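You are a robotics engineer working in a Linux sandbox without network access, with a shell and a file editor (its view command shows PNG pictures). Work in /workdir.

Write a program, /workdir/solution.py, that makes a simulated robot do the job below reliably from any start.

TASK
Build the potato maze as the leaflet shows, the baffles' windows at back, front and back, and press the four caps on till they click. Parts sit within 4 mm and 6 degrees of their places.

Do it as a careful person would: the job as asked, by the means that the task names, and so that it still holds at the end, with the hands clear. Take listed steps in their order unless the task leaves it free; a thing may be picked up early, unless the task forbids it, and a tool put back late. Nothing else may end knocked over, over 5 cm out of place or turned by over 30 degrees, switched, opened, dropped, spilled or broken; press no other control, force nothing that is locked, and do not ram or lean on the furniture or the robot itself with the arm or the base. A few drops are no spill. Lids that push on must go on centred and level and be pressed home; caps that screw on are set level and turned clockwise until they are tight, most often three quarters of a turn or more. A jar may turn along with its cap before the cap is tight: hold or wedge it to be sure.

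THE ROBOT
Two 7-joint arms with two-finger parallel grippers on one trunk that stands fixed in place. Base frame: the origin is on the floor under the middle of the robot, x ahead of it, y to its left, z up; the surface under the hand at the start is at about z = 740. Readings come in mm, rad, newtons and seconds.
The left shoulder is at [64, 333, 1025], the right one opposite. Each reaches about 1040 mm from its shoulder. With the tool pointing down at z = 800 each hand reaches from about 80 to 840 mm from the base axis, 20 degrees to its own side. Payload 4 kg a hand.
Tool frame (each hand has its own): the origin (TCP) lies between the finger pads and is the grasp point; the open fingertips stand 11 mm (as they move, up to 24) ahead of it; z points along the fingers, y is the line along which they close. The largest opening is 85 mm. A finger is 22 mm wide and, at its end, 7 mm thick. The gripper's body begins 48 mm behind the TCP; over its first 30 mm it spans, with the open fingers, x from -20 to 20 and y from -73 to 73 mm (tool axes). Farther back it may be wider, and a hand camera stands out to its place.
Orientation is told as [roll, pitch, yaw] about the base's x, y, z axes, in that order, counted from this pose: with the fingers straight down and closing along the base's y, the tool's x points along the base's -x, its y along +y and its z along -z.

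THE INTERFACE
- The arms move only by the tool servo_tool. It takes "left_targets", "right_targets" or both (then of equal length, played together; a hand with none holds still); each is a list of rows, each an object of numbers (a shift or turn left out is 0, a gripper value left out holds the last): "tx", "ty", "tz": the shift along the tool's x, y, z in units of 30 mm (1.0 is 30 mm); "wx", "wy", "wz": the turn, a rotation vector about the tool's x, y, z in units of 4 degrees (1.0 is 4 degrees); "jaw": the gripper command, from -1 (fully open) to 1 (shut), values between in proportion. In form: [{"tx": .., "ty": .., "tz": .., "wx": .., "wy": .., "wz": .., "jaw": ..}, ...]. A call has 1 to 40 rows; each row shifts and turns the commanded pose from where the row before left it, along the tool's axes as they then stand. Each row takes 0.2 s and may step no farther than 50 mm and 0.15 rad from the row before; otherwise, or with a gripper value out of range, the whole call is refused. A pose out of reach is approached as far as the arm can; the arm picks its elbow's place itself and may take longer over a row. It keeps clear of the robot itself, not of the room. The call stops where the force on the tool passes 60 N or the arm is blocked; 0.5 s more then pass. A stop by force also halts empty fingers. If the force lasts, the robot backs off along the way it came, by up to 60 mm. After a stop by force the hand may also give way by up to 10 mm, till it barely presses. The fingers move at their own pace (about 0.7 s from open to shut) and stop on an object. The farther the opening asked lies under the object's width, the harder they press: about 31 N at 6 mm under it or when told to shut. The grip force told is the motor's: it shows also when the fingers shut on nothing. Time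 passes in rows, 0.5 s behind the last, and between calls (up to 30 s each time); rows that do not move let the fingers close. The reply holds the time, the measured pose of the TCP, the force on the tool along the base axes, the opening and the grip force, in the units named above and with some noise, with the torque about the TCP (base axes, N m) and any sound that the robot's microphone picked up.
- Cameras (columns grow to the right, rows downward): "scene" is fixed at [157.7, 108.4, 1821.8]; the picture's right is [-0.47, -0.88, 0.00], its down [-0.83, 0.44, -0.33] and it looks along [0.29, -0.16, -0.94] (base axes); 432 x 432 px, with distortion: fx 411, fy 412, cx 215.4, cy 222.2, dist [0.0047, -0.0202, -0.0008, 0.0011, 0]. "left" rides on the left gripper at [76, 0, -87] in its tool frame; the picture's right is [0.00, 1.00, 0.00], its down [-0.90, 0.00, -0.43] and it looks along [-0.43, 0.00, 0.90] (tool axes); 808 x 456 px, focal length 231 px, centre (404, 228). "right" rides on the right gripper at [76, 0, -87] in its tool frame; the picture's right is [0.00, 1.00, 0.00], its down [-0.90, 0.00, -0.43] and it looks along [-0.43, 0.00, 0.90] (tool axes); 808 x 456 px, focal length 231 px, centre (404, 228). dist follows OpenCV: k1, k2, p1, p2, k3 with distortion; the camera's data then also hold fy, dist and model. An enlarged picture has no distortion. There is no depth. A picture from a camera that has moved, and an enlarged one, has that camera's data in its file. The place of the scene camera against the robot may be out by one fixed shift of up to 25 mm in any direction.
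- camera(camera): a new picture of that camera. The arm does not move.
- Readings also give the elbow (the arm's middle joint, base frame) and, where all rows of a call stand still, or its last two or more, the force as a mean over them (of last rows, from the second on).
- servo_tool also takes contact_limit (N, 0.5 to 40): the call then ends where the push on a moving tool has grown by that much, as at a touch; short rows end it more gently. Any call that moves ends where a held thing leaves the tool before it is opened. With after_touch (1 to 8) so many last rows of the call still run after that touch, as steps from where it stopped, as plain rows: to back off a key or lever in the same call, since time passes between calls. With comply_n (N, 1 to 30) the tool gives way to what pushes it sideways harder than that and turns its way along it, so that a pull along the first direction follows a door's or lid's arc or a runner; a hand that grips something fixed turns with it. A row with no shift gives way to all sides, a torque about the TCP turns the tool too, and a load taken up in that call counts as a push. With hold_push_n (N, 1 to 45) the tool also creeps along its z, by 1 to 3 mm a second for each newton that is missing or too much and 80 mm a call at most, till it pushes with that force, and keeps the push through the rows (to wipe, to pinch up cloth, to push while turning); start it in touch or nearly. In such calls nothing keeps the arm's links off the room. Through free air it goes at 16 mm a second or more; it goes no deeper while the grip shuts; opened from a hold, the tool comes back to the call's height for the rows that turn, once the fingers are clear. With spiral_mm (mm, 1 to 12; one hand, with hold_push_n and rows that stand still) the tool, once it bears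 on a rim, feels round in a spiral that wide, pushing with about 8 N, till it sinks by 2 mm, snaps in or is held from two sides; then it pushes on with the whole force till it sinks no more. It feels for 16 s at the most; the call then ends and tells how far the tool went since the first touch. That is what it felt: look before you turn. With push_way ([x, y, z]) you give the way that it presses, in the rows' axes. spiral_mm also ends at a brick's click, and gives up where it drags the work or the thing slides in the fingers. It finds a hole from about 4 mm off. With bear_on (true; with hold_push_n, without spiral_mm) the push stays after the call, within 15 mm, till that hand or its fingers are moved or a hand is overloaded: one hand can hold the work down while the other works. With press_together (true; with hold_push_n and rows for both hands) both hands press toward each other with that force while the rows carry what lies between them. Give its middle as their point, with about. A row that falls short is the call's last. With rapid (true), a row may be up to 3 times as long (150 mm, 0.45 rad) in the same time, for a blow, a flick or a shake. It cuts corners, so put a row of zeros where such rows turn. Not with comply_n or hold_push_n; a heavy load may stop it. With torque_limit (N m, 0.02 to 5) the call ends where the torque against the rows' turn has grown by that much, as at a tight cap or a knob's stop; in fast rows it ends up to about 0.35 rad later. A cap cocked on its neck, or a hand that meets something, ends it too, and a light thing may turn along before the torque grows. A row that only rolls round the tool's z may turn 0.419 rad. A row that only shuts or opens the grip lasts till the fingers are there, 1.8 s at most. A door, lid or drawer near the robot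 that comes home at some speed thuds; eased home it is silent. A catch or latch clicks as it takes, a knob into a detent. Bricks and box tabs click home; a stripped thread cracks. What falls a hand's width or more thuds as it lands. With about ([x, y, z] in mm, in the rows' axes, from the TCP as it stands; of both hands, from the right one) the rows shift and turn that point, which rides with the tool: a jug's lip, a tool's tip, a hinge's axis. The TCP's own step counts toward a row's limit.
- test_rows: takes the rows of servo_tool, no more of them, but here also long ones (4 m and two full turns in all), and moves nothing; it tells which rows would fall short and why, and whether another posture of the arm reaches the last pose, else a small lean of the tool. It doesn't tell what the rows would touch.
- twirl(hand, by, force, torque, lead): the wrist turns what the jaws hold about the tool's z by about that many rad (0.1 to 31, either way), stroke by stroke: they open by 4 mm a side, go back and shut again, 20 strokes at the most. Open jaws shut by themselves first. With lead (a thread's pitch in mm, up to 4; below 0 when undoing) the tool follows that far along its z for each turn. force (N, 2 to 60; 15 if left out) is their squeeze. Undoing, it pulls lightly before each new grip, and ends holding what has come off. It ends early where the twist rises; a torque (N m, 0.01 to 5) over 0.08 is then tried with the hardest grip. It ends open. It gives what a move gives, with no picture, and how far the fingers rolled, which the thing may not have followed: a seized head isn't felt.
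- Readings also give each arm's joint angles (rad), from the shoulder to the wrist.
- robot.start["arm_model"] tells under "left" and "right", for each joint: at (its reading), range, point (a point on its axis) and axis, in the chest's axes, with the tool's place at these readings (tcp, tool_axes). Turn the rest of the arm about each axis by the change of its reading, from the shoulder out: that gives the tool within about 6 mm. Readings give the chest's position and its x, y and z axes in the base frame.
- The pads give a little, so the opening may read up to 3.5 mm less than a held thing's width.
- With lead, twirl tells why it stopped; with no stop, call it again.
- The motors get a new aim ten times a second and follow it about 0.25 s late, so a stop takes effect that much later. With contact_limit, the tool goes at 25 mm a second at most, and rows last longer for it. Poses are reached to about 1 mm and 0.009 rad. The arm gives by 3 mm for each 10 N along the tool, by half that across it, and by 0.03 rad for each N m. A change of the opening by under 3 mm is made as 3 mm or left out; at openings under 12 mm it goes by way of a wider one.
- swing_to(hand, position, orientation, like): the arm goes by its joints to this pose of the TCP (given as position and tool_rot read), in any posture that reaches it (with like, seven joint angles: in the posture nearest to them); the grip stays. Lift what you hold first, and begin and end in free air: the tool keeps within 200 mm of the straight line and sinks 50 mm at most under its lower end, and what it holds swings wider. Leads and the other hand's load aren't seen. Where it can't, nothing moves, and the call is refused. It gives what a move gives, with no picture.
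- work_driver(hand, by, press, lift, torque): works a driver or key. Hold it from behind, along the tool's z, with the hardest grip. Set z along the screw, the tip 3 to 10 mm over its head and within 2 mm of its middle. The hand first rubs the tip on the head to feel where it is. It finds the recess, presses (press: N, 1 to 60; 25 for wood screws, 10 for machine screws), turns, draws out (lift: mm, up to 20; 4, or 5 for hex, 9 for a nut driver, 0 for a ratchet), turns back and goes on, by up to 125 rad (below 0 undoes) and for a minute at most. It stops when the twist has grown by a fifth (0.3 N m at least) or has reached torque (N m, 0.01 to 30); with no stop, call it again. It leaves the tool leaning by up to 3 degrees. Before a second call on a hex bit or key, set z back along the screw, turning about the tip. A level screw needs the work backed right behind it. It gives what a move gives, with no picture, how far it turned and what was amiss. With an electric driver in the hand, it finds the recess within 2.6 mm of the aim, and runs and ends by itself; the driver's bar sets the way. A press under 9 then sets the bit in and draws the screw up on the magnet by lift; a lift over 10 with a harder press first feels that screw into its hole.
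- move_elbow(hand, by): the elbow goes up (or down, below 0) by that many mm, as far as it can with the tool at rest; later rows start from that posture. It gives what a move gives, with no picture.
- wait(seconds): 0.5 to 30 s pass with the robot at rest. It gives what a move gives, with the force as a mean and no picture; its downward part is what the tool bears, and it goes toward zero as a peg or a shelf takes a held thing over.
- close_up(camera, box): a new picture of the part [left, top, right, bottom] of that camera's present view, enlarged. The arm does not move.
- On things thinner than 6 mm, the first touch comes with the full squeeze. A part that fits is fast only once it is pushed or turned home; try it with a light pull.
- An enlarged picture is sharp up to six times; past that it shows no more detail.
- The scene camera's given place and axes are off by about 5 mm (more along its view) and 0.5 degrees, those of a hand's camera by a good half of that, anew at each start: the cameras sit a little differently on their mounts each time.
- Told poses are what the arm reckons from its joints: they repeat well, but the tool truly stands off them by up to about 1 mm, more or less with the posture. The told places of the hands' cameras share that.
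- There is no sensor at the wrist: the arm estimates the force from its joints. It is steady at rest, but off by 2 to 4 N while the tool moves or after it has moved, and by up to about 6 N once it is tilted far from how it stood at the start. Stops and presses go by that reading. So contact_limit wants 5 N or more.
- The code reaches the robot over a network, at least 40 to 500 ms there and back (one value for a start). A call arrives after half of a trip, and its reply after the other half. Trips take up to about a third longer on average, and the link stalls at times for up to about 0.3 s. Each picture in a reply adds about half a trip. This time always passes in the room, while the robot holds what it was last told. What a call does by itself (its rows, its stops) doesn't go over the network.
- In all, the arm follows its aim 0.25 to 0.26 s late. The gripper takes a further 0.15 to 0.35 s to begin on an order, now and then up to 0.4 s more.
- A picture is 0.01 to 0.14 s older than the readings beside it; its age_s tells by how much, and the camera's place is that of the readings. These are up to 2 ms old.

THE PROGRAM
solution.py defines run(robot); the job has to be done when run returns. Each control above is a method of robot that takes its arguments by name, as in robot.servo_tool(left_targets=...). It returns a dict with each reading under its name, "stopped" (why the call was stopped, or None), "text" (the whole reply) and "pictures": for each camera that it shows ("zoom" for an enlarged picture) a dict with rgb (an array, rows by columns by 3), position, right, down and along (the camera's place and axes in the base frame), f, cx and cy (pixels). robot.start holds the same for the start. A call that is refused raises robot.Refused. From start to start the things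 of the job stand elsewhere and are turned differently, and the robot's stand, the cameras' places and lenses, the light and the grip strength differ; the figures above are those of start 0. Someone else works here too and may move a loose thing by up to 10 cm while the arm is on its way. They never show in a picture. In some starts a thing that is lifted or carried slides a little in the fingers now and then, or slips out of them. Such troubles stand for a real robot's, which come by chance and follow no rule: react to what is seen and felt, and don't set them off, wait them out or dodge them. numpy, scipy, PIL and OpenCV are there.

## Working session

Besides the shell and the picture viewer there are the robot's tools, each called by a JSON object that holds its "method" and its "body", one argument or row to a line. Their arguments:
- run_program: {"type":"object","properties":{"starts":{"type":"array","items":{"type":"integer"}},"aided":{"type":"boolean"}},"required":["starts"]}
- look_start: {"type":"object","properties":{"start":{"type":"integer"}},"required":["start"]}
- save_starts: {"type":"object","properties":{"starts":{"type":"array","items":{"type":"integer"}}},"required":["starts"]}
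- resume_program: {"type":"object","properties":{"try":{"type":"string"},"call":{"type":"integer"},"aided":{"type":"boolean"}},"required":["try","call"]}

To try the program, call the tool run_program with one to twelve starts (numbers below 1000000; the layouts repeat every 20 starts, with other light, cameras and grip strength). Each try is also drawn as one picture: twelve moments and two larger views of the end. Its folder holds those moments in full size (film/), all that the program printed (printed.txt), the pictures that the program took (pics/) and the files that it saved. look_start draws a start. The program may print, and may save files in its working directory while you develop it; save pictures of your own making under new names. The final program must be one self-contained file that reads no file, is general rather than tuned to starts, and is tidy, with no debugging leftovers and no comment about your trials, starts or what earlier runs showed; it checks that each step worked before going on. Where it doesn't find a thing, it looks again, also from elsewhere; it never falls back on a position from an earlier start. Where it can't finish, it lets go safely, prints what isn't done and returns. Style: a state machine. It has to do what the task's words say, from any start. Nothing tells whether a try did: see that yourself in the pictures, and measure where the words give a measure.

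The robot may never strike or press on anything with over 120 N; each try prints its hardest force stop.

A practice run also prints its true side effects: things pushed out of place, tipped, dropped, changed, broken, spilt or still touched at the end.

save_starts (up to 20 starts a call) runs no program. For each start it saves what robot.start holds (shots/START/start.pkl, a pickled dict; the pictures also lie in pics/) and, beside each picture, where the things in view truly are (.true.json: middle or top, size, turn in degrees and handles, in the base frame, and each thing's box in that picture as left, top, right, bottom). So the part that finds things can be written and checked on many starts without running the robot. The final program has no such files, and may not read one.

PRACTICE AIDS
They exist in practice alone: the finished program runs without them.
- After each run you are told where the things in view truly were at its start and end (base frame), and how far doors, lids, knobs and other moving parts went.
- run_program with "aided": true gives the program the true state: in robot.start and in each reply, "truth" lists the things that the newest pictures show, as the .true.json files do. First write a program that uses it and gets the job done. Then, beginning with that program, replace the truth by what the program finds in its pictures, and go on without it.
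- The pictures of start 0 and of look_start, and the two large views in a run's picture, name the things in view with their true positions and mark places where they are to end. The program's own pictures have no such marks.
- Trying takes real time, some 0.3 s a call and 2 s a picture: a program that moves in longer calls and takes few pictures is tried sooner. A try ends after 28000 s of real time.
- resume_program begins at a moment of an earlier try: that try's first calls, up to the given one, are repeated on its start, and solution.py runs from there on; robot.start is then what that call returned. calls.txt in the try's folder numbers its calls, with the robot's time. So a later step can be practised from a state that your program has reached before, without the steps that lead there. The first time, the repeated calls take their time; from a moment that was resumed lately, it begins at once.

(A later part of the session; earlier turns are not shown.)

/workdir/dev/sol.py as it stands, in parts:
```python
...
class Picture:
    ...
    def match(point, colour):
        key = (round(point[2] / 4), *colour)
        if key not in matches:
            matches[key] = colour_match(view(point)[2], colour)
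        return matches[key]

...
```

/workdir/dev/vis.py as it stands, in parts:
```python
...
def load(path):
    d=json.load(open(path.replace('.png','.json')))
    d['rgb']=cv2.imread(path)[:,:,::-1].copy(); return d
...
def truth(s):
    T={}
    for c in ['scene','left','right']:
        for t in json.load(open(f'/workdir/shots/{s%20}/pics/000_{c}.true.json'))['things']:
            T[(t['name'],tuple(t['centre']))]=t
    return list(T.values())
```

```bash
cd /workdir && grep -n "heard" runs/015_start24/log.txt runs/015_start21/log.txt | sed 's/ q\[.*ey/ ey/' | cut -c9-170; echo; grep -B14 -m1 "SETBACK cap 3 has not" runs/015_start24/log.txt | sed 's/ q\[.*ey/ ey/' | cut -c1-120; echo;  grep -B13 -m1 "SETBACK cap 2 has not" runs/015_start21/log.txt | sed 's/ q\[.*ey/ ey/' | cut -c1-120; echo; grep -B14 -m1 "SETBACK the cap 1 has not" runs/015_start26/log.txt | sed 's/ q\[.*ey/ ey/' | cut -c1-130
```

```text
_start24/log.txt:692:  #425 t879 l 4r  p[426.1 141.5 899.4] F[-1.5 -0.2 21.8] w0.0 ey288  ['heard: snap']
_start24/log.txt:705:  #437 t901 l 4r  p[634.3 169.9 899.6] F[-2.1  0.5 14.9] w0.0 ey346  ['heard: snap']
_start21/log.txt:759:  #454 t948 l 4r  p[658.8 190.4 899.8] F[-1.2 -0.4 19.7] w0.0 ey282  ['heard: snap']
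_start21/log.txt:816:  #504 t1032 r 4r  p[663.6 -17.8 899.5] F[-0.5 -1.7 19.9] w0.0 ey-150  ['heard: snap']
_start21/log.txt:833:  #520 t1057 r 4r  p[565.  -20.4 899.5] F[-2.2 -2.5 25.5] w0.0 ey-132  ['heard: snap']
_start21/log.txt:848:  #534 t1083 l 4r  p[559.9 189.  899.8] F[-1.1  0.4 20.7] w0.0 ey272  ['heard: snap']

    fit cap 3 [441] s1.5 -> 0.99 d[-1.24  1.1   0.  ][0. 0. 0.] TRUTH d[221.1 -70.1   0.5] dyaw 0.0 tilt 0 
  #442 t908 l 2r  p[646.3  72.2 917. ] F[-0.3 -0.9 -0.5] w0.0 ey269  
  #443 t910 l 1r {'contact_limit': 9} p[646.6  72.4 907.1] F[1.  0.6 0.9] w0.0 ey271  
  #444 t912 l 4r  p[646.8  71.8 901.1] F[ 0.1 -0.7  3.7] w0.0 ey271  
  #445 t913 l 4r  p[647.3  71.8 901. ] F[-0.3  0.1  5.8] w0.0 ey272  
  #446 t915 l 4r  p[647.   72.1 901. ] F[-0.1  0.3  8.8] w0.0 ey273  
  #447 t917 l 4r  p[647.3  71.7 900.9] F[-0.1  0.2 11.4] w0.0 ey272  
  #448 t918 l 4r  p[647.5  71.8 900.7] F[-0.4  0.3 13.8] w0.0 ey273  
  #449 t920 l 4r  p[647.9  71.5 900.6] F[-0.7  0.5 16.4] w0.0 ey273  
  #450 t922 l 4r  p[648.   70.6 900.4] F[-1.3  0.8 18.5] w0.0 ey272  
  #451 t924 l 4r  p[648.   70.9 900.4] F[-1.4  0.8 20.4] w0.0 ey273  
  #452 t925 l 4r  p[648.2  70.6 900.3] F[-1.5  1.3 22.8] w0.0 ey273  
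  #453 t927 l 4r  p[648.7  70.7 900.3] F[-1.9  1.5 25.3] w0.0 ey273  
  #454 t929 l 6r  p[646.3  71.5 917.6] F[-1.  -0.1 -1.6] w0.0 ey269  
!! SETBACK cap 3 has not clicked

  #460 t963 r 2r  p[662.6 -18.7 918.3] F[-1.7 -0.2  0.1] w0.0 ey-153  
  #461 t965 r 1r {'contact_limit': 9} p[662.6 -18.8 907. ] F[-0.6  0.2 -0.7] w0.0 ey-153  
  #462 t966 r 4r  p[662.8 -18.6 901.2] F[0.5 0.1 2.2] w0.0 ey-149  
  #463 t968 r 4r  p[663.1 -18.1 901.1] F[0.9 0.  4.3] w0.0 ey-149  
  #464 t970 r 4r  p[663.3 -18.1 901. ] F[ 0.5 -0.1  6.3] w0.0 ey-149  
  #465 t971 r 4r  p[663.2 -18.  900.7] F[-0.1 -0.2  8.9] w0.0 ey-149  
  #466 t973 r 4r  p[663.8 -17.9 900.7] F[-0.9  0.  11.3] w0.0 ey-149  
  #467 t975 r 4r  p[663.9 -17.9 900.6] F[-0.9  0.1 13.7] w0.0 ey-149  
  #468 t976 r 4r  p[664.3 -17.9 900.6] F[-1.1 -0.4 16.4] w0.0 ey-150  
  #469 t978 r 4r  p[664.4 -17.5 900.6] F[-0.9 -0.9 17.4] w0.0 ey-149  
  #470 t980 r 4r  p[664.5 -17.7 900.5] F[-1.3 -1.1 19.5] w0.0 ey-150  
  #471 t981 r 4r  p[664.8 -17.6 900.4] F[-1.6 -1.2 21.6] w0.0 ey-150  
  #472 t984 r 6r  p[662.4 -18.7 917.4] F[ 0.7 -1.1 -0.1] w0.0 ey-151  
!! SETBACK cap 2 has not clicked

  #337 t655 r 10r {'contact_limit': 7} p[501.9 -70.1 899. ] F[-0.7 -0.7  1.3] w19.9 ey-292 stopped in row 6 (right hand): the forc
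  #338 t656 r 1r  p[500.8 -69.7 901.3] F[-0.7 -0.5  0. ] w19.9 ey-292  
  #339 t657 r 1r {'contact_limit': 8} p[500.4 -70.6 901.5] F[-1.1 -0.7 -0.1] w19.9 ey-293  
  #340 t659 r 11r {'contact_limit': 7} p[500.9 -72.1 898.7] F[-0.7 -1.7  0.7] w19.9 ey-293 stopped in row 7 (right hand): the forc
  #341 t660 r 1r  p[500.3 -72.8 901.7] F[-1.  -1.6  0.4] w19.9 ey-294  
  #342 t661 r 1r {'contact_limit': 8} p[501.8 -69.4 901.4] F[-0.7 -0.4 -0.4] w19.9 ey-291  
  #343 t664 r 10r {'contact_limit': 7} p[501.9 -68.9 898.8] F[ 0.3 -0.6 -0.1] w19.9 ey-291 stopped in row 6 (right hand): the forc
  #344 t665 r 1r  p[501.3 -69.7 901.1] F[ 0.1 -0.2 -0.5] w19.9 ey-291  
  #345 t666 r 1r {'contact_limit': 8} p[500.  -69.4 902. ] F[-0.4  0.6  0.3] w19.9 ey-292  
  #346 t668 r 11r {'contact_limit': 7} p[500.2 -69.4 898.8] F[-0.3 -0.6  1. ] w19.9 ey-291 stopped in row 7 (right hand): the forc
  #347 t669 r 1r  p[499.5 -70.4 901. ] F[-0.2 -0.4 -0.3] w19.9 ey-292  
  #348 t670 r 1r {'contact_limit': 8} p[501.9 -71.1 902.1] F[-0.6 -0.1  0.2] w19.9 ey-293  
  #349 t672 r 11r {'contact_limit': 7} p[502.5 -70.7 898.9] F[-0.8  0.1  0.5] w19.9 ey-292 stopped in row 7 (right hand): the forc
  #350 t673 r 1r  p[502.1 -71.1 901.3] F[-1.  1.  0.] w19.9 ey-292  
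!! SETBACK the cap 1 has not gone into its seat
```

```bash
cd /workdir && sed -n '/== approach lid/,/== approach cap 2/p' runs/015_start26/log.txt | grep "fit\|==\|plan" | cut -c1-140 | tail -32; python3 - <<'E'
import json,pickle,numpy as np
T={n:t for n,t in map(json.loads,open('/workdir/runs/015_start22/truth.jsonl'))}
for n in (269,300): print([(t['centre'],t['tilt']) for t in T[n] if t['name']=='black baffle'])
s=pickle.load(open('/workdir/shots/0/start.pkl','rb'))
m=s['arm_model']['right']; print(m.keys() if isinstance(m,dict) else type(m)); print(json.dumps(m)[:1300])
E
```

```text
    fit lid [314] s0.5 -> 0.91 d[-0.01 -0.28  0.52][-0.02 -0.12  0.18] TRUTH d[-0.2  0.2  1.6] dyaw -0.1 tilt 0 
    fit base [314] s0.5 -> 0.79 d[-0.03  0.08  0.  ][0.   0.   0.08] TRUTH d[ 0.1 -0.3  0. ] dyaw -0.1 tilt 0 
== let_go lid #316 t619 real648
== inspect lid #319 t624 real653
    fit base [321] s0.8 -> 0.81 d[-0.55 -0.9   0.05][0.   0.   0.06] TRUTH d[1.  0.4 0.1] dyaw -0.1 tilt 0 
    fit lid [321] s1.5 -> 0.93 d[ 0.   -0.02  0.13][ 0.    0.   -0.01] TRUTH d[-0.1 -0.1  1.7] dyaw -0.1 tilt 0 
== approach cap 1 #321 t625 real655
    plan right lean 0 twist -12 spare 400
    fit cap 1 [323] s1.5 -> 0.90 d[-0.73 -0.62 -0.03][0. 0. 0.] TRUTH d[-39.2 -57.2   0.5] dyaw 0.0 tilt 0 
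== take cap 1 #323 t629 real658
    plan right lean 0 twist -12 spare 401
    fit cap 1 [326] s1.5 -> 0.96 d[-0.24  0.02 -0.05][0. 0. 0.] TRUTH d[-39.4 -57.2   0.4] dyaw 0.0 tilt 0 
    fit cap 1 [323, 326] s1.5 -> 0.90 d[ 0.03  0.01 -0.03][0. 0. 0.] TRUTH d[-39.4 -57.2   0.4] dyaw 0.0 tilt 0 
    fit cap 1 [329] s1.5 -> 0.99 d[-0.09  0.16  0.02][-0.   -0.01  0.  ] TRUTH d[-39.3 -57.    0.4] dyaw 0.0 tilt 0 
== align cap 1 #330 t644 real671
    fit base [332] s1.5 -> 0.82 d[ 0.14 -0.48  0.  ][0.   0.   0.07] TRUTH d[1.1 0.8 0. ] dyaw -0.1 tilt 0 
    fit post 1 [332] s0.3 -> 0.65 d[-0.02 -0.04 -0.01][ 0.42 -0.24 -0.  ] TRUTH d[1.5 1.9 0. ] dyaw -0.2 tilt 0 
== insert cap 1 #332 t649 real676
    fit cap 1 [335] s0.5 -> 0.77 d[ 0.06 -0.31  0.34][-0.01 -0.01  0.  ] TRUTH d[ 87.3 307.7 139.2] dyaw 0.0 tilt 0 
    fit base [335] s0.5 -> 0.97 d[-0.19  0.18  0.01][ 0.    0.   -0.01] TRUTH d[1.2 0.6 0. ] dyaw -0.1 tilt 0 
== recover cap 1 #350 t673 real723
== align cap 1 #351 t674 real726
    fit base [353] s1.5 -> 0.82 d[0.31 0.92 0.02][ 0.    0.   -0.41] TRUTH d[0.4 0.2 0. ] dyaw -0.5 tilt 0 
    fit post 1 [353] s0.3 -> 0.96 d[-0.    0.04  0.01][-0.51 -0.02  0.  ] TRUTH d[-0.1  0.2  0. ] dyaw -0.6 tilt 0 
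== insert cap 1 #353 t676 real728
    fit cap 1 [356] s0.5 -> 0.99 d[-0.05 -0.64 -0.37][-0.01  0.   -0.  ] TRUTH d[ 85.8 304.7 139.1] dyaw 0.0 tilt 0 
    fit base [356] s0.5 -> 0.96 d[-0.11  0.03  0.  ][0.   0.   0.02] TRUTH d[0.5 0.1 0. ] dyaw -0.5 tilt 0 
== let_go cap 1 #358 t683 real737
== inspect cap 1 #361 t688 real743
    fit base [363] s0.8 -> 0.99 d[0.06 0.05 0.  ][ 0.    0.   -0.04] TRUTH d[0.3 0.2 0. ] dyaw -0.5 tilt 0 
    fit cap 1 [363] s1.5 -> 0.99 d[-0.04 -0.76 -0.01][ 0.  0. -0.] TRUTH d[ 85.7 305.2 116.5] dyaw 0.0 tilt 0 
== approach cap 2 #363 t689 real744
[([468.0, 47.0, 801.0], 4), ([503.0, 25.0, 801.0], 4), ([538.0, 4.0, 801.0], 4)]
[([468.0, 47.0, 801.0], 4), ([503.0, 25.0, 801.0], 4), ([538.0, 4.0, 801.0], 4)]
dict_keys(['at', 'range', 'point', 'axis', 'slides', 'tcp', 'tool_axes'])
{"at": [0.45187, 0.39985, 0.90897, 1.63939, -0.32987, 1.26571, -2.62358], "range": [[-3.05433, 3.05433], [-2.19911, 2.19911], [-3.05433, 3.05433], [0.03491, 2.53073], [-3.05433, 3.05433], [-2.04204, 2.04204], [-3.05433, 3.05433]], "point": [[60.0, -330.0, -128.4], [62.3, -334.8, 0.0], [138.8, -304.8, 193.8], [215.0, -263.5, 385.6], [389.9, -356.6, 320.7], [477.7, -406.5, 288.8], [477.7, -406.0, 121.3]], "axis": [[0.0, 0.0, 1.0], [-0.4366, 0.8997, 0.0], [-0.3503, -0.17, -0.9211], [0.3854, 0.8701, -0.3071], [-0.8277, 0.4731, 0.3018], [0.4967, 0.8679, 0.0017], [0.0005, -0.0023, 1.0]], "slides": [false, false, false, false, false, false, false], "tcp": [477.6, -405.7, -20.7], "tool_axes": [[-1.0, 0.0018, 0.0005], [0.0018, 1.0, 0.0023], [-0.0005, 0.0023, -1.0]]}
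```

```bash
cd /workdir && cat > dev/elb.py <<'E'
import sys,re,numpy as np
for R in sys.argv[1:]:
  for side in 'lr':
    out=[]; sg=1 if side=='r' else -1; ey=[]; q1=[]
    for l in open(R+'/log.txt'):
        m=re.match(r'  #(\d+) t\d+ '+side+r' (\d+)r .*?p\[(.*?)\].*q\[(.*?)\] ey(\S+)',l)
        if not m: continue
        p=np.array(m[3].split(),float); q=np.array(m[4].split(),float)
        e=421*np.sin(q[1])*np.array([np.cos(sg*q[0]),np.sin(sg*q[0])]); a=p[:2]-[62,-332*sg]; d=np.linalg.norm(a); a/=d
        ey.append(float(m[5])); q1.append(q[0])
        if int(m[2])>5: out.append(f"{d/10:.0f}:{-sg*(a[0]*e[1]-a[1]*e[0]):.0f}")
    print(R[5:],side,'ey',min(ey),max(ey),'q1',min(q1),max(q1),' '.join(out[:40]) if len(sys.argv)<4 else '')
E
python3 dev/elb.py runs/015_start23 runs/015_start20 | grep " r "; python3 dev/elb.py runs/015_*
```

```text
015_start23 r ey -684.0 -347.0 q1 1.0 3.06 31:41 61:160 46:165 49:122 47:114 54:114 58:131 49:213 61:163 49:133 54:121 58:135 49:213 61:164 49:139 54:120 58:135 49:215 61:167 49:139 54:126 58:137 49:217 61:163 49:143 36:263 36:258 50:225 50:244 50:229 36:289 36:284 49:243 51:257 50:243 29:302
015_start20 r ey -672.0 39.0 q1 0.07 3.06 31:-11 56:-66 42:-79 44:-151 43:-197 32:-70 32:-65 46:-81 51:-100 51:-94 31:-62 31:-58 50:-98 51:-103 51:-96 31:-37 40:-236 40:-221 41:-78 54:-94 54:-108 54:-100 39:-252 39:-236 34:-172 34:-191 34:-182 39:-115 39:-99 38:-164 38:-186 38:-179 40:-174 40:-162 45:-236 57:-178 57:-210 57:-197 31:19 50:142
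015_start20 l ey 14.0 482.0 q1 0.24 1.38 
015_start20 r ey -672.0 39.0 q1 0.07 3.06 
015_start21 l ey 134.0 372.0 q1 -0.37 0.66 
015_start21 r ey -575.0 24.0 q1 -0.95 1.44 
015_start22 l ey 71.0 337.0 q1 0.04 1.07 
015_start22 r ey -454.0 -96.0 q1 -1.12 0.95 
015_start23 l ey 60.0 338.0 q1 -0.07 1.21 
015_start23 r ey -684.0 -347.0 q1 1.0 3.06 
015_start24 l ey 109.0 364.0 q1 -0.87 0.75 
015_start24 r ey -396.0 -49.0 q1 -0.69 1.19 
015_start25 l ey 122.0 336.0 q1 0.08 1.18 
015_start25 r ey -363.0 -363.0 q1 -1.57 -1.57 
015_start26 l ey 63.0 342.0 q1 -0.4 1.4 
015_start26 r ey -483.0 -131.0 q1 -1.58 0.86 
015_start28 l ey 87.0 347.0 q1 -0.45 0.91 
015_start28 r ey -424.0 -68.0 q1 -1.11 0.9 
```

```bash
cd /workdir && ls && wc -l src/* dev/* && cat src/a_head.py src/b_geom.py src/c_shapes.py
```

```text
__pycache__
dev
old
pics
runs
shots
solution.py
src
start0
v
    32 src/a_head.py
    75 src/b_geom.py
   190 src/c_shapes.py
   198 src/d_vision.py
   176 src/e_hand.py
   160 src/f_bench.py
   404 src/g_build.py
     2 dev/build.sh
    38 dev/cal1.py
    44 dev/core.py
    49 dev/dry.py
    38 dev/e1.py
   181 dev/e2.py
    50 dev/e3.py
    57 dev/e4.py
    11 dev/ed.py
    12 dev/elb.py
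    43 dev/lib0.py
    74 dev/log.py
    13 dev/m1.py
    23 dev/meas.py
    14 dev/mont.py
    51 dev/off.py
    17 dev/slides.py
  1235 dev/sol.py
    19 dev/sumr.py
    21 dev/t1.py
    34 dev/t2.py
    23 dev/t3.py
    15 dev/t4.py
    11 dev/t5.py
     7 dev/t6.py
    33 dev/vis.py
    38 dev/x1.py
    54 dev/x2.py
    28 dev/x3.py
    35 dev/x4.py
    15 dev/xlib.py
  3520 total
"""Builds the potato maze with two arms, guided by the hand cameras."""
import copy

import cv2
import numpy as np
from scipy.spatial.transform import Rotation

# The robot (mm, rad).
SHOULDERS = {"left": np.array([62.0, 332.0, 1025.0]), "right": np.array([62.0, -332.0, 1025.0])}
ARM_LENGTH, WRIST_TO_TCP = 735.0, 309.5
POINTING_DOWN = np.diag([1.0, -1.0, -1.0])
CAMERA_PLACE = np.array([76.0, 0.0, -87.0])
CAMERA_AXES = np.array([[0.0, 1.0, 0.0], [-0.9035, 0.0, -0.4287], [-0.4287, 0.0, 0.9035]]).T
CAMERA_SIZE, CAMERA_FOCAL = np.array([808.0, 456.0]), 231.0
WIDEST_TWIST = np.radians(150)
UP = np.array([0.0, 0.0, 1.0])
TABLE = 740.0
FREE_AIR = TABLE + 152.0  # nothing of the kit stands this high

# The kit (mm). The maze's frame lies in the middle of the base's top: the pot is at -x, the back at +y.
BASE_HEIGHT = 24.0
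CORNERS = [(-105.0, 50.0), (105.0, 50.0), (105.0, -50.0), (-105.0, -50.0)]
SLOTS, RECESS_X = (-18.0, 23.0, 64.0), -60.6
SOCKET_DEPTH, SLOT_DEPTH, RECESS_DEPTH = 17.0, 14.0, 6.0
POST_HEIGHT, PIN_HEIGHT, WALL_HEIGHT, BAFFLE_HEIGHT, POT_HEIGHT, SOIL_HEIGHT = 108.0, 16.0, 89.0, 102.0, 37.0, 26.0
LID_THICKNESS, CAP_HEIGHT, TRAY_FLOOR = 4.0, 17.0, 4.0
RACK_HEIGHT, RACK_SLOT_DEPTH, RACK_PITCH = 22.0, 15.0, 40.0
STAND_HEIGHT, STAND_HOLE_DEPTH, STAND_PITCH = 25.0, 16.0, 54.0

# Colours, as the logarithms of red / green and of green / blue.
WOOD, CREAM, BROWN, CLAY = (0.27, 0.19), (0.14, 0.13), (0.33, 0.33), (0.55, 0.13)
RED, GREEN, YELLOW, GREY = (0.98, 0.0), (-0.4, 0.29), (0.28, 0.7), (0.08, -0.05)


# ---------------------------------------------------------------- geometry

def spin(vector):
    return Rotation.from_rotvec(vector).as_matrix()


def rotation_vector(matrix):
    return Rotation.from_matrix(matrix).as_rotvec()


def turn(angle):
    return spin([0.0, 0.0, angle])


def wrap(angle, period=2 * np.pi):
    return (angle + period / 2) % period - period / 2


def heading(vector):
    return float(np.arctan2(vector[1], vector[0]))


def flat_distance(a, b):
    return float(np.hypot(a[0] - b[0], a[1] - b[1]))


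class Frame:
    """A rigid pose: a place and three axes, which may be given as a yaw."""

    def __init__(self, place, axes=0.0):
        self.place = np.array(place, float)
        self.axes = turn(axes) if np.isscalar(axes) else np.array(axes, float)

    @property
    def yaw(self):
        return heading(self.axes[:, 0])

    @property
    def lean(self):
        return float(np.arccos(min(1.0, abs(self.axes[2, 2]))))

    def __matmul__(self, other):
        return Frame(self.at(other.place), self.axes @ other.axes)

    def inverse(self):
        return Frame(-self.axes.T @ self.place, self.axes.T)

    def at(self, points):
        return np.asarray(points, float) @ self.axes.T + self.place

    def local(self, points):
        return (np.asarray(points, float) - self.place) @ self.axes

    def shifted(self, shift):
        return Frame(self.place + shift, self.axes)

    def raised(self, height):
        return self.shifted(height * UP)

    def moved(self, x=0.0, y=0.0, z=0.0, yaw=0.0):
        return self @ Frame([x, y, z], yaw)

    def nudged(self, change):
        """Shifted along and turned about its own axes by the six numbers."""
        return self @ Frame(change[:3], spin(change[3:]))

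    def upright(self):
        return Frame(self.place, self.yaw)


def tool_pose(place, yaw, lean=0.0):
    """Fingers down, the camera on the side of the yaw. A lean swings the fingertips to that side."""
    return Frame(place, turn(yaw) @ spin([0.0, -lean, 0.0]) @ POINTING_DOWN)


# ---------------------------------------------------------------- shapes
# An outline is an array of rows, each a point on an edge and the edge's direction there.
# A box is its lowest and its highest corner.

def polyline(corners, step=2.0):
    rows = []
    for start, end in zip(np.array(corners[:-1], float), np.array(corners[1:], float)):
        length = np.linalg.norm(end - start)
        count = max(1, int(length / step))
        shares = (np.arange(count)[:, None] + 0.5) / count
        rows.append(np.hstack([start + shares * (end - start), np.tile((end - start) / length, (count, 1))]))
    return np.vstack(rows)


def rectangle(x, y, length, width, z=0.0, step=2.0):
    signs = ((-1, -1), (1, -1), (1, 1), (-1, 1), (-1, -1))
    return polyline([(x + a * length / 2, y + b * width / 2, z) for a, b in signs], step)


def circle(x, y, radius, z=0.0, count=36):
    angle = np.arange(count) * 2 * np.pi / count
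    cos, sin, zero = np.cos(angle), np.sin(angle), np.zeros(count)
    return np.stack([x + radius * cos, y + radius * sin, zero + z, -sin, cos, zero], 1)


def box(length, width, low, high, x=0.0, y=0.0):
    return np.array([[x - length / 2, y - width / 2, low], [x + length / 2, y + width / 2, high]])


def lathe(*profile):
    """Points on a convex body of revolution, from its radii at some heights."""
    return np.vstack([circle(0, 0, radius, z, 72)[:, :3] for radius, z in profile])


def silhouette(body, eye, count=48):
    view = body.mean(0) - eye
    axes = Rotation.align_vectors([view], [UP])[0].as_matrix()
    seen = (body - eye) @ axes
    flat = seen[:, :2] / seen[:, 2:]
    hull = cv2.convexHull((1000 * flat).astype(np.float32), returnPoints=False)[:, 0]
    hull = np.r_[hull, hull[0]]
    covered = np.r_[0, np.cumsum(np.linalg.norm(np.diff(flat[hull], axis=0), axis=1))]
    wanted = (np.arange(count) + 0.5) / count * covered[-1]
    side = np.searchsorted(covered, wanted) - 1
    way = np.diff(body[hull], axis=0)[side]
    points = body[hull[side]] + way * ((wanted - covered[side]) / np.diff(covered)[side])[:, None]
    return np.hstack([points, way / np.linalg.norm(way, axis=1, keepdims=True)])


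class Shape:
    """How a kind of thing looks: its sharp edges, its round bodies, the boxes that it fills,
    spots that have its colour, and how many turns about its axis leave it the same (0: any)."""

    def __init__(self, boxes, edges=(), bodies=(), colour=WOOD, spots=(), symmetry=2):
        self.boxes, self.bodies = np.array(boxes), bodies
        self.edges = np.vstack([np.zeros((0, 6)), *edges])
        self.colour, self.spots, self.symmetry = np.array(colour), np.array(spots, float).reshape(-1, 3), symmetry
        self.low, self.high = self.boxes[:, 0].min(0), self.boxes[:, 1].max(0)
        self.corners = np.stack(np.meshgrid(*zip(self.low, self.high)), -1).reshape(-1, 3)


def panel_shape(length, height, colour):
    edges = [rectangle(0, 0, length, 4, z, 3.0) for z in (0, height)]
    for x in (-length / 2, length / 2):
        edges += [polyline([(x, y, 0), (x, y, height)], 3.0) for y in (-2, 2)]
        edges += [polyline([(x, -1.2, z), (x, 1.2, z)], 0.4) for z in (0, height)]
    spots = [(x, 0, height) for x in np.linspace(-length / 2 + 5, length / 2 - 5, 12)]
    return Shape([box(length, 4, 0, height)], edges, colour=colour, spots=spots)


def post_shape():
    half, lip, core, top = 9.8, 2.4, 5.0, POST_HEIGHT
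    boxes = [box(2 * half, 2 * half, 0, SOCKET_DEPTH), box(2 * core, 2 * core, 0, top), box(7, 7, top, top + PIN_HEIGHT)]
    boxes += [box(half - lip, half - lip, 0, top, a * (half + lip) / 2, b * (half + lip) / 2)
              for a in (-1, 1) for b in (-1, 1)]
    rim = [(-half, -half), (-lip, -half), (-lip, -core), (lip, -core), (lip, -half), (half, -half)]
    side = np.vstack([polyline([(x, y, top) for x, y in rim], 1.2),
                      polyline([(-half, -half, top), (-half, -half, 0)], 4.0),
                      polyline([(-half, -half, 0), (half, -half, 0)], 1.2),
                      polyline([(-lip, -half, top), (-lip, -half, SOCKET_DEPTH), (lip, -half, SOCKET_DEPTH),
                                (lip, -half, top)], 4.0)])
    edges = [(side.reshape(-1, 3) @ turn(k * np.pi / 2)).reshape(-1, 6) for k in range(4)]
    spots = [(x, y, top) for x in (-6, 6) for y in (-6, 6)]
    return Shape(boxes, edges + [circle(0, 0, 1.65, top + PIN_HEIGHT, 16)], spots=spots, symmetry=4)


def grid(length, width, z):
    return [(x * length, y * width, z) for x in np.linspace(-0.5, 0.5, 6) for y in np.linspace(-0.5, 0.5, 4)]


BAFFLE = panel_shape(90, BAFFLE_HEIGHT, GREY)
WINDOW_WALL, SHORT_WALL = panel_shape(88, WALL_HEIGHT, YELLOW), panel_shape(88, WALL_HEIGHT, GREEN)
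LONG_WALL, PANE = panel_shape(198, WALL_HEIGHT, GREEN), panel_shape(198, WALL_HEIGHT, CREAM)
RACK_ORDER = (WINDOW_WALL, BAFFLE, BAFFLE, BAFFLE, SHORT_WALL, PANE, LONG_WALL)
POST = post_shape()
BASE = Shape([box(244, 134, -BASE_HEIGHT, 0)],
             [rectangle(0, 0, 241.8, 131.9, step=5.0), circle(RECESS_X, 0, 23.3)]
             + [rectangle(x, y, 20, 20) for x, y in CORNERS] + [rectangle(x, 0, 4.4, 90.6, step=3.0) for x in SLOTS],
             spots=grid(200, 70, 0), symmetry=1)
RACK = Shape([box(224, 278, -RACK_HEIGHT, 0)],
             [rectangle(0, 0, 224, 279, step=4.0)]
             + [rectangle(0, (k - 3) * RACK_PITCH, 2 * shape.high[0] + 2, 5, step=4.0)
                for k, shape in enumerate(RACK_ORDER)],
             colour=CREAM, spots=grid(200, 250, 0), symmetry=1)
STAND = Shape([box(221, 40, -STAND_HEIGHT, 0)],
              [rectangle(0, 0, 221, 40)] + [rectangle((k - 1.5) * STAND_PITCH, 0, 20.8, 20.8) for k in range(4)],
              spots=[(x, y, 0) for x in np.linspace(-105, 105, 9) for y in (-15, 15)], symmetry=1)
POT = Shape([box(54, 54, 0, POT_HEIGHT)], [circle(0, 0, 27, POT_HEIGHT), circle(0, 0, 23.8, POT_HEIGHT)],
            [lathe((20.7, 0), (27, POT_HEIGHT))], CLAY, circle(0, 0, 25.5, POT_HEIGHT, 24)[:, :3], 0)
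POTATO = Shape([box(37, 37, 0, 42), box(10, 10, 42, 55)], (),
               [lathe((13.5, 0), (17, 6), (18.8, 14), (18.8, 24), (16.3, 35), (7, 41.5))],
               BROWN, circle(0, 0, 12, 30, 12)[:, :3], 0)
LID = Shape([box(240, 130, 0, LID_THICKNESS), box(23, 23, LID_THICKNESS, 27)],
            [rectangle(0, 0, 240, 130, z, 4.0) for z in (0, LID_THICKNESS)]
            + [circle(x, y, 4.75, LID_THICKNESS, 20) for x, y in CORNERS],
            colour=GREEN, spots=grid(190, 110, LID_THICKNESS))
CAP = Shape([box(20, 20, 0, CAP_HEIGHT)], (), [lathe((9.3, 0), (10, 1.2), (10, 14.8), (9.3, 16.4), (7.8, CAP_HEIGHT))],
            RED, circle(0, 0, 5, CAP_HEIGHT - 3, 8)[:, :3], 0)


def finger_reach(opening):
    """How far the fingertips stand ahead of the TCP."""
    return float(np.interp(opening, [20, 37, 54, 70, 85], [24, 22.6, 20, 16.5, 11]))


def gripper_shape(opening):
    tip, boxes = finger_reach(opening), [box(30, 76, -78, -48), box(76, 90, -200, -78)]
    for side in (-1, 1):
        for length, width, out, near, far in ((22, 7.5, 0, 0, 38), (16, 9, 7, 8, 45), (28, 24, 6, 40, 60),
                                              (36, 44 - opening / 6, 0, 60, 100)):
            boxes.append(box(length, width, tip - far, tip - near, y=side * (opening / 2 + out + width / 2)))
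    return Shape(boxes)


def gripper_skin(opening):
    """Points on the lower faces of the gripper and of its camera."""
    boxes = [*gripper_shape(opening).boxes, box(66, 50, -125, -70, x=72)]
    return np.vstack([np.stack(np.meshgrid(*(np.linspace(low[k], high[k], 2 + int((high[k] - low[k]) / 10))
                                             for k in (0, 1)), high[2]), -1).reshape(-1, 3) for low, high in boxes])


class Thing:
    """Something of the kit, where it was last seen. It moves along with its holder: another thing or a hand."""

    def __init__(self, name, shape, offset=None, holder=None):
        self.name, self.shape, self.offset, self.holder = name, shape, offset, holder

    @property
    def pose(self):
        return self.holder.pose @ self.offset if self.holder else self.offset

    @pose.setter
    def pose(self, pose):
        self.offset = self.holder.pose.inverse() @ pose if self.holder else pose

    @property
    def corners(self):
        return self.pose.at(self.shape.corners)

    def pass_to(self, holder):
        pose, self.holder = self.pose, holder
        self.pose = pose

    def distance(self, points):
        local = self.pose.local(points)[..., None, :]
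        outside = np.maximum(self.shape.boxes[:, 0] - local, local - self.shape.boxes[:, 1])
        return np.linalg.norm(np.maximum(outside, 0), axis=-1).min(-1)

    def hides(self, points, eye):
        start = self.pose.local(points)[:, None]
        ray = self.pose.local(eye) - start + 1e-9
        first, second = (self.shape.boxes[:, 0] + 0.05 - start) / ray, (self.shape.boxes[:, 1] - 0.05 - start) / ray
        enter, leave = np.minimum(first, second).max(2), np.maximum(first, second).min(2)
        return (np.maximum(enter, 0) < np.minimum(leave, 1)).any(1)

    def outline(self, eye, others, members=()):
        """The edges of the thing, and of these members, that show from the eye, in the thing's own frame."""
        found = []
        for thing in (self, *members):
            pose, edges = thing.pose, thing.shape.edges
            edges = edges[~thing.hides(pose.at(edges[:, :3]), eye)]
            edges = np.vstack([edges] + [silhouette(body, pose.local(eye)) for body in thing.shape.bodies])
            for other in others:
                if other is not thing:
                    edges = edges[~other.hides(pose.at(edges[:, :3]), eye)]
            frame = self.pose.inverse() @ pose
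            found.append(np.hstack([frame.at(edges[:, :3]), edges[:, 3:] @ frame.axes.T]))
        return np.vstack(found)
```

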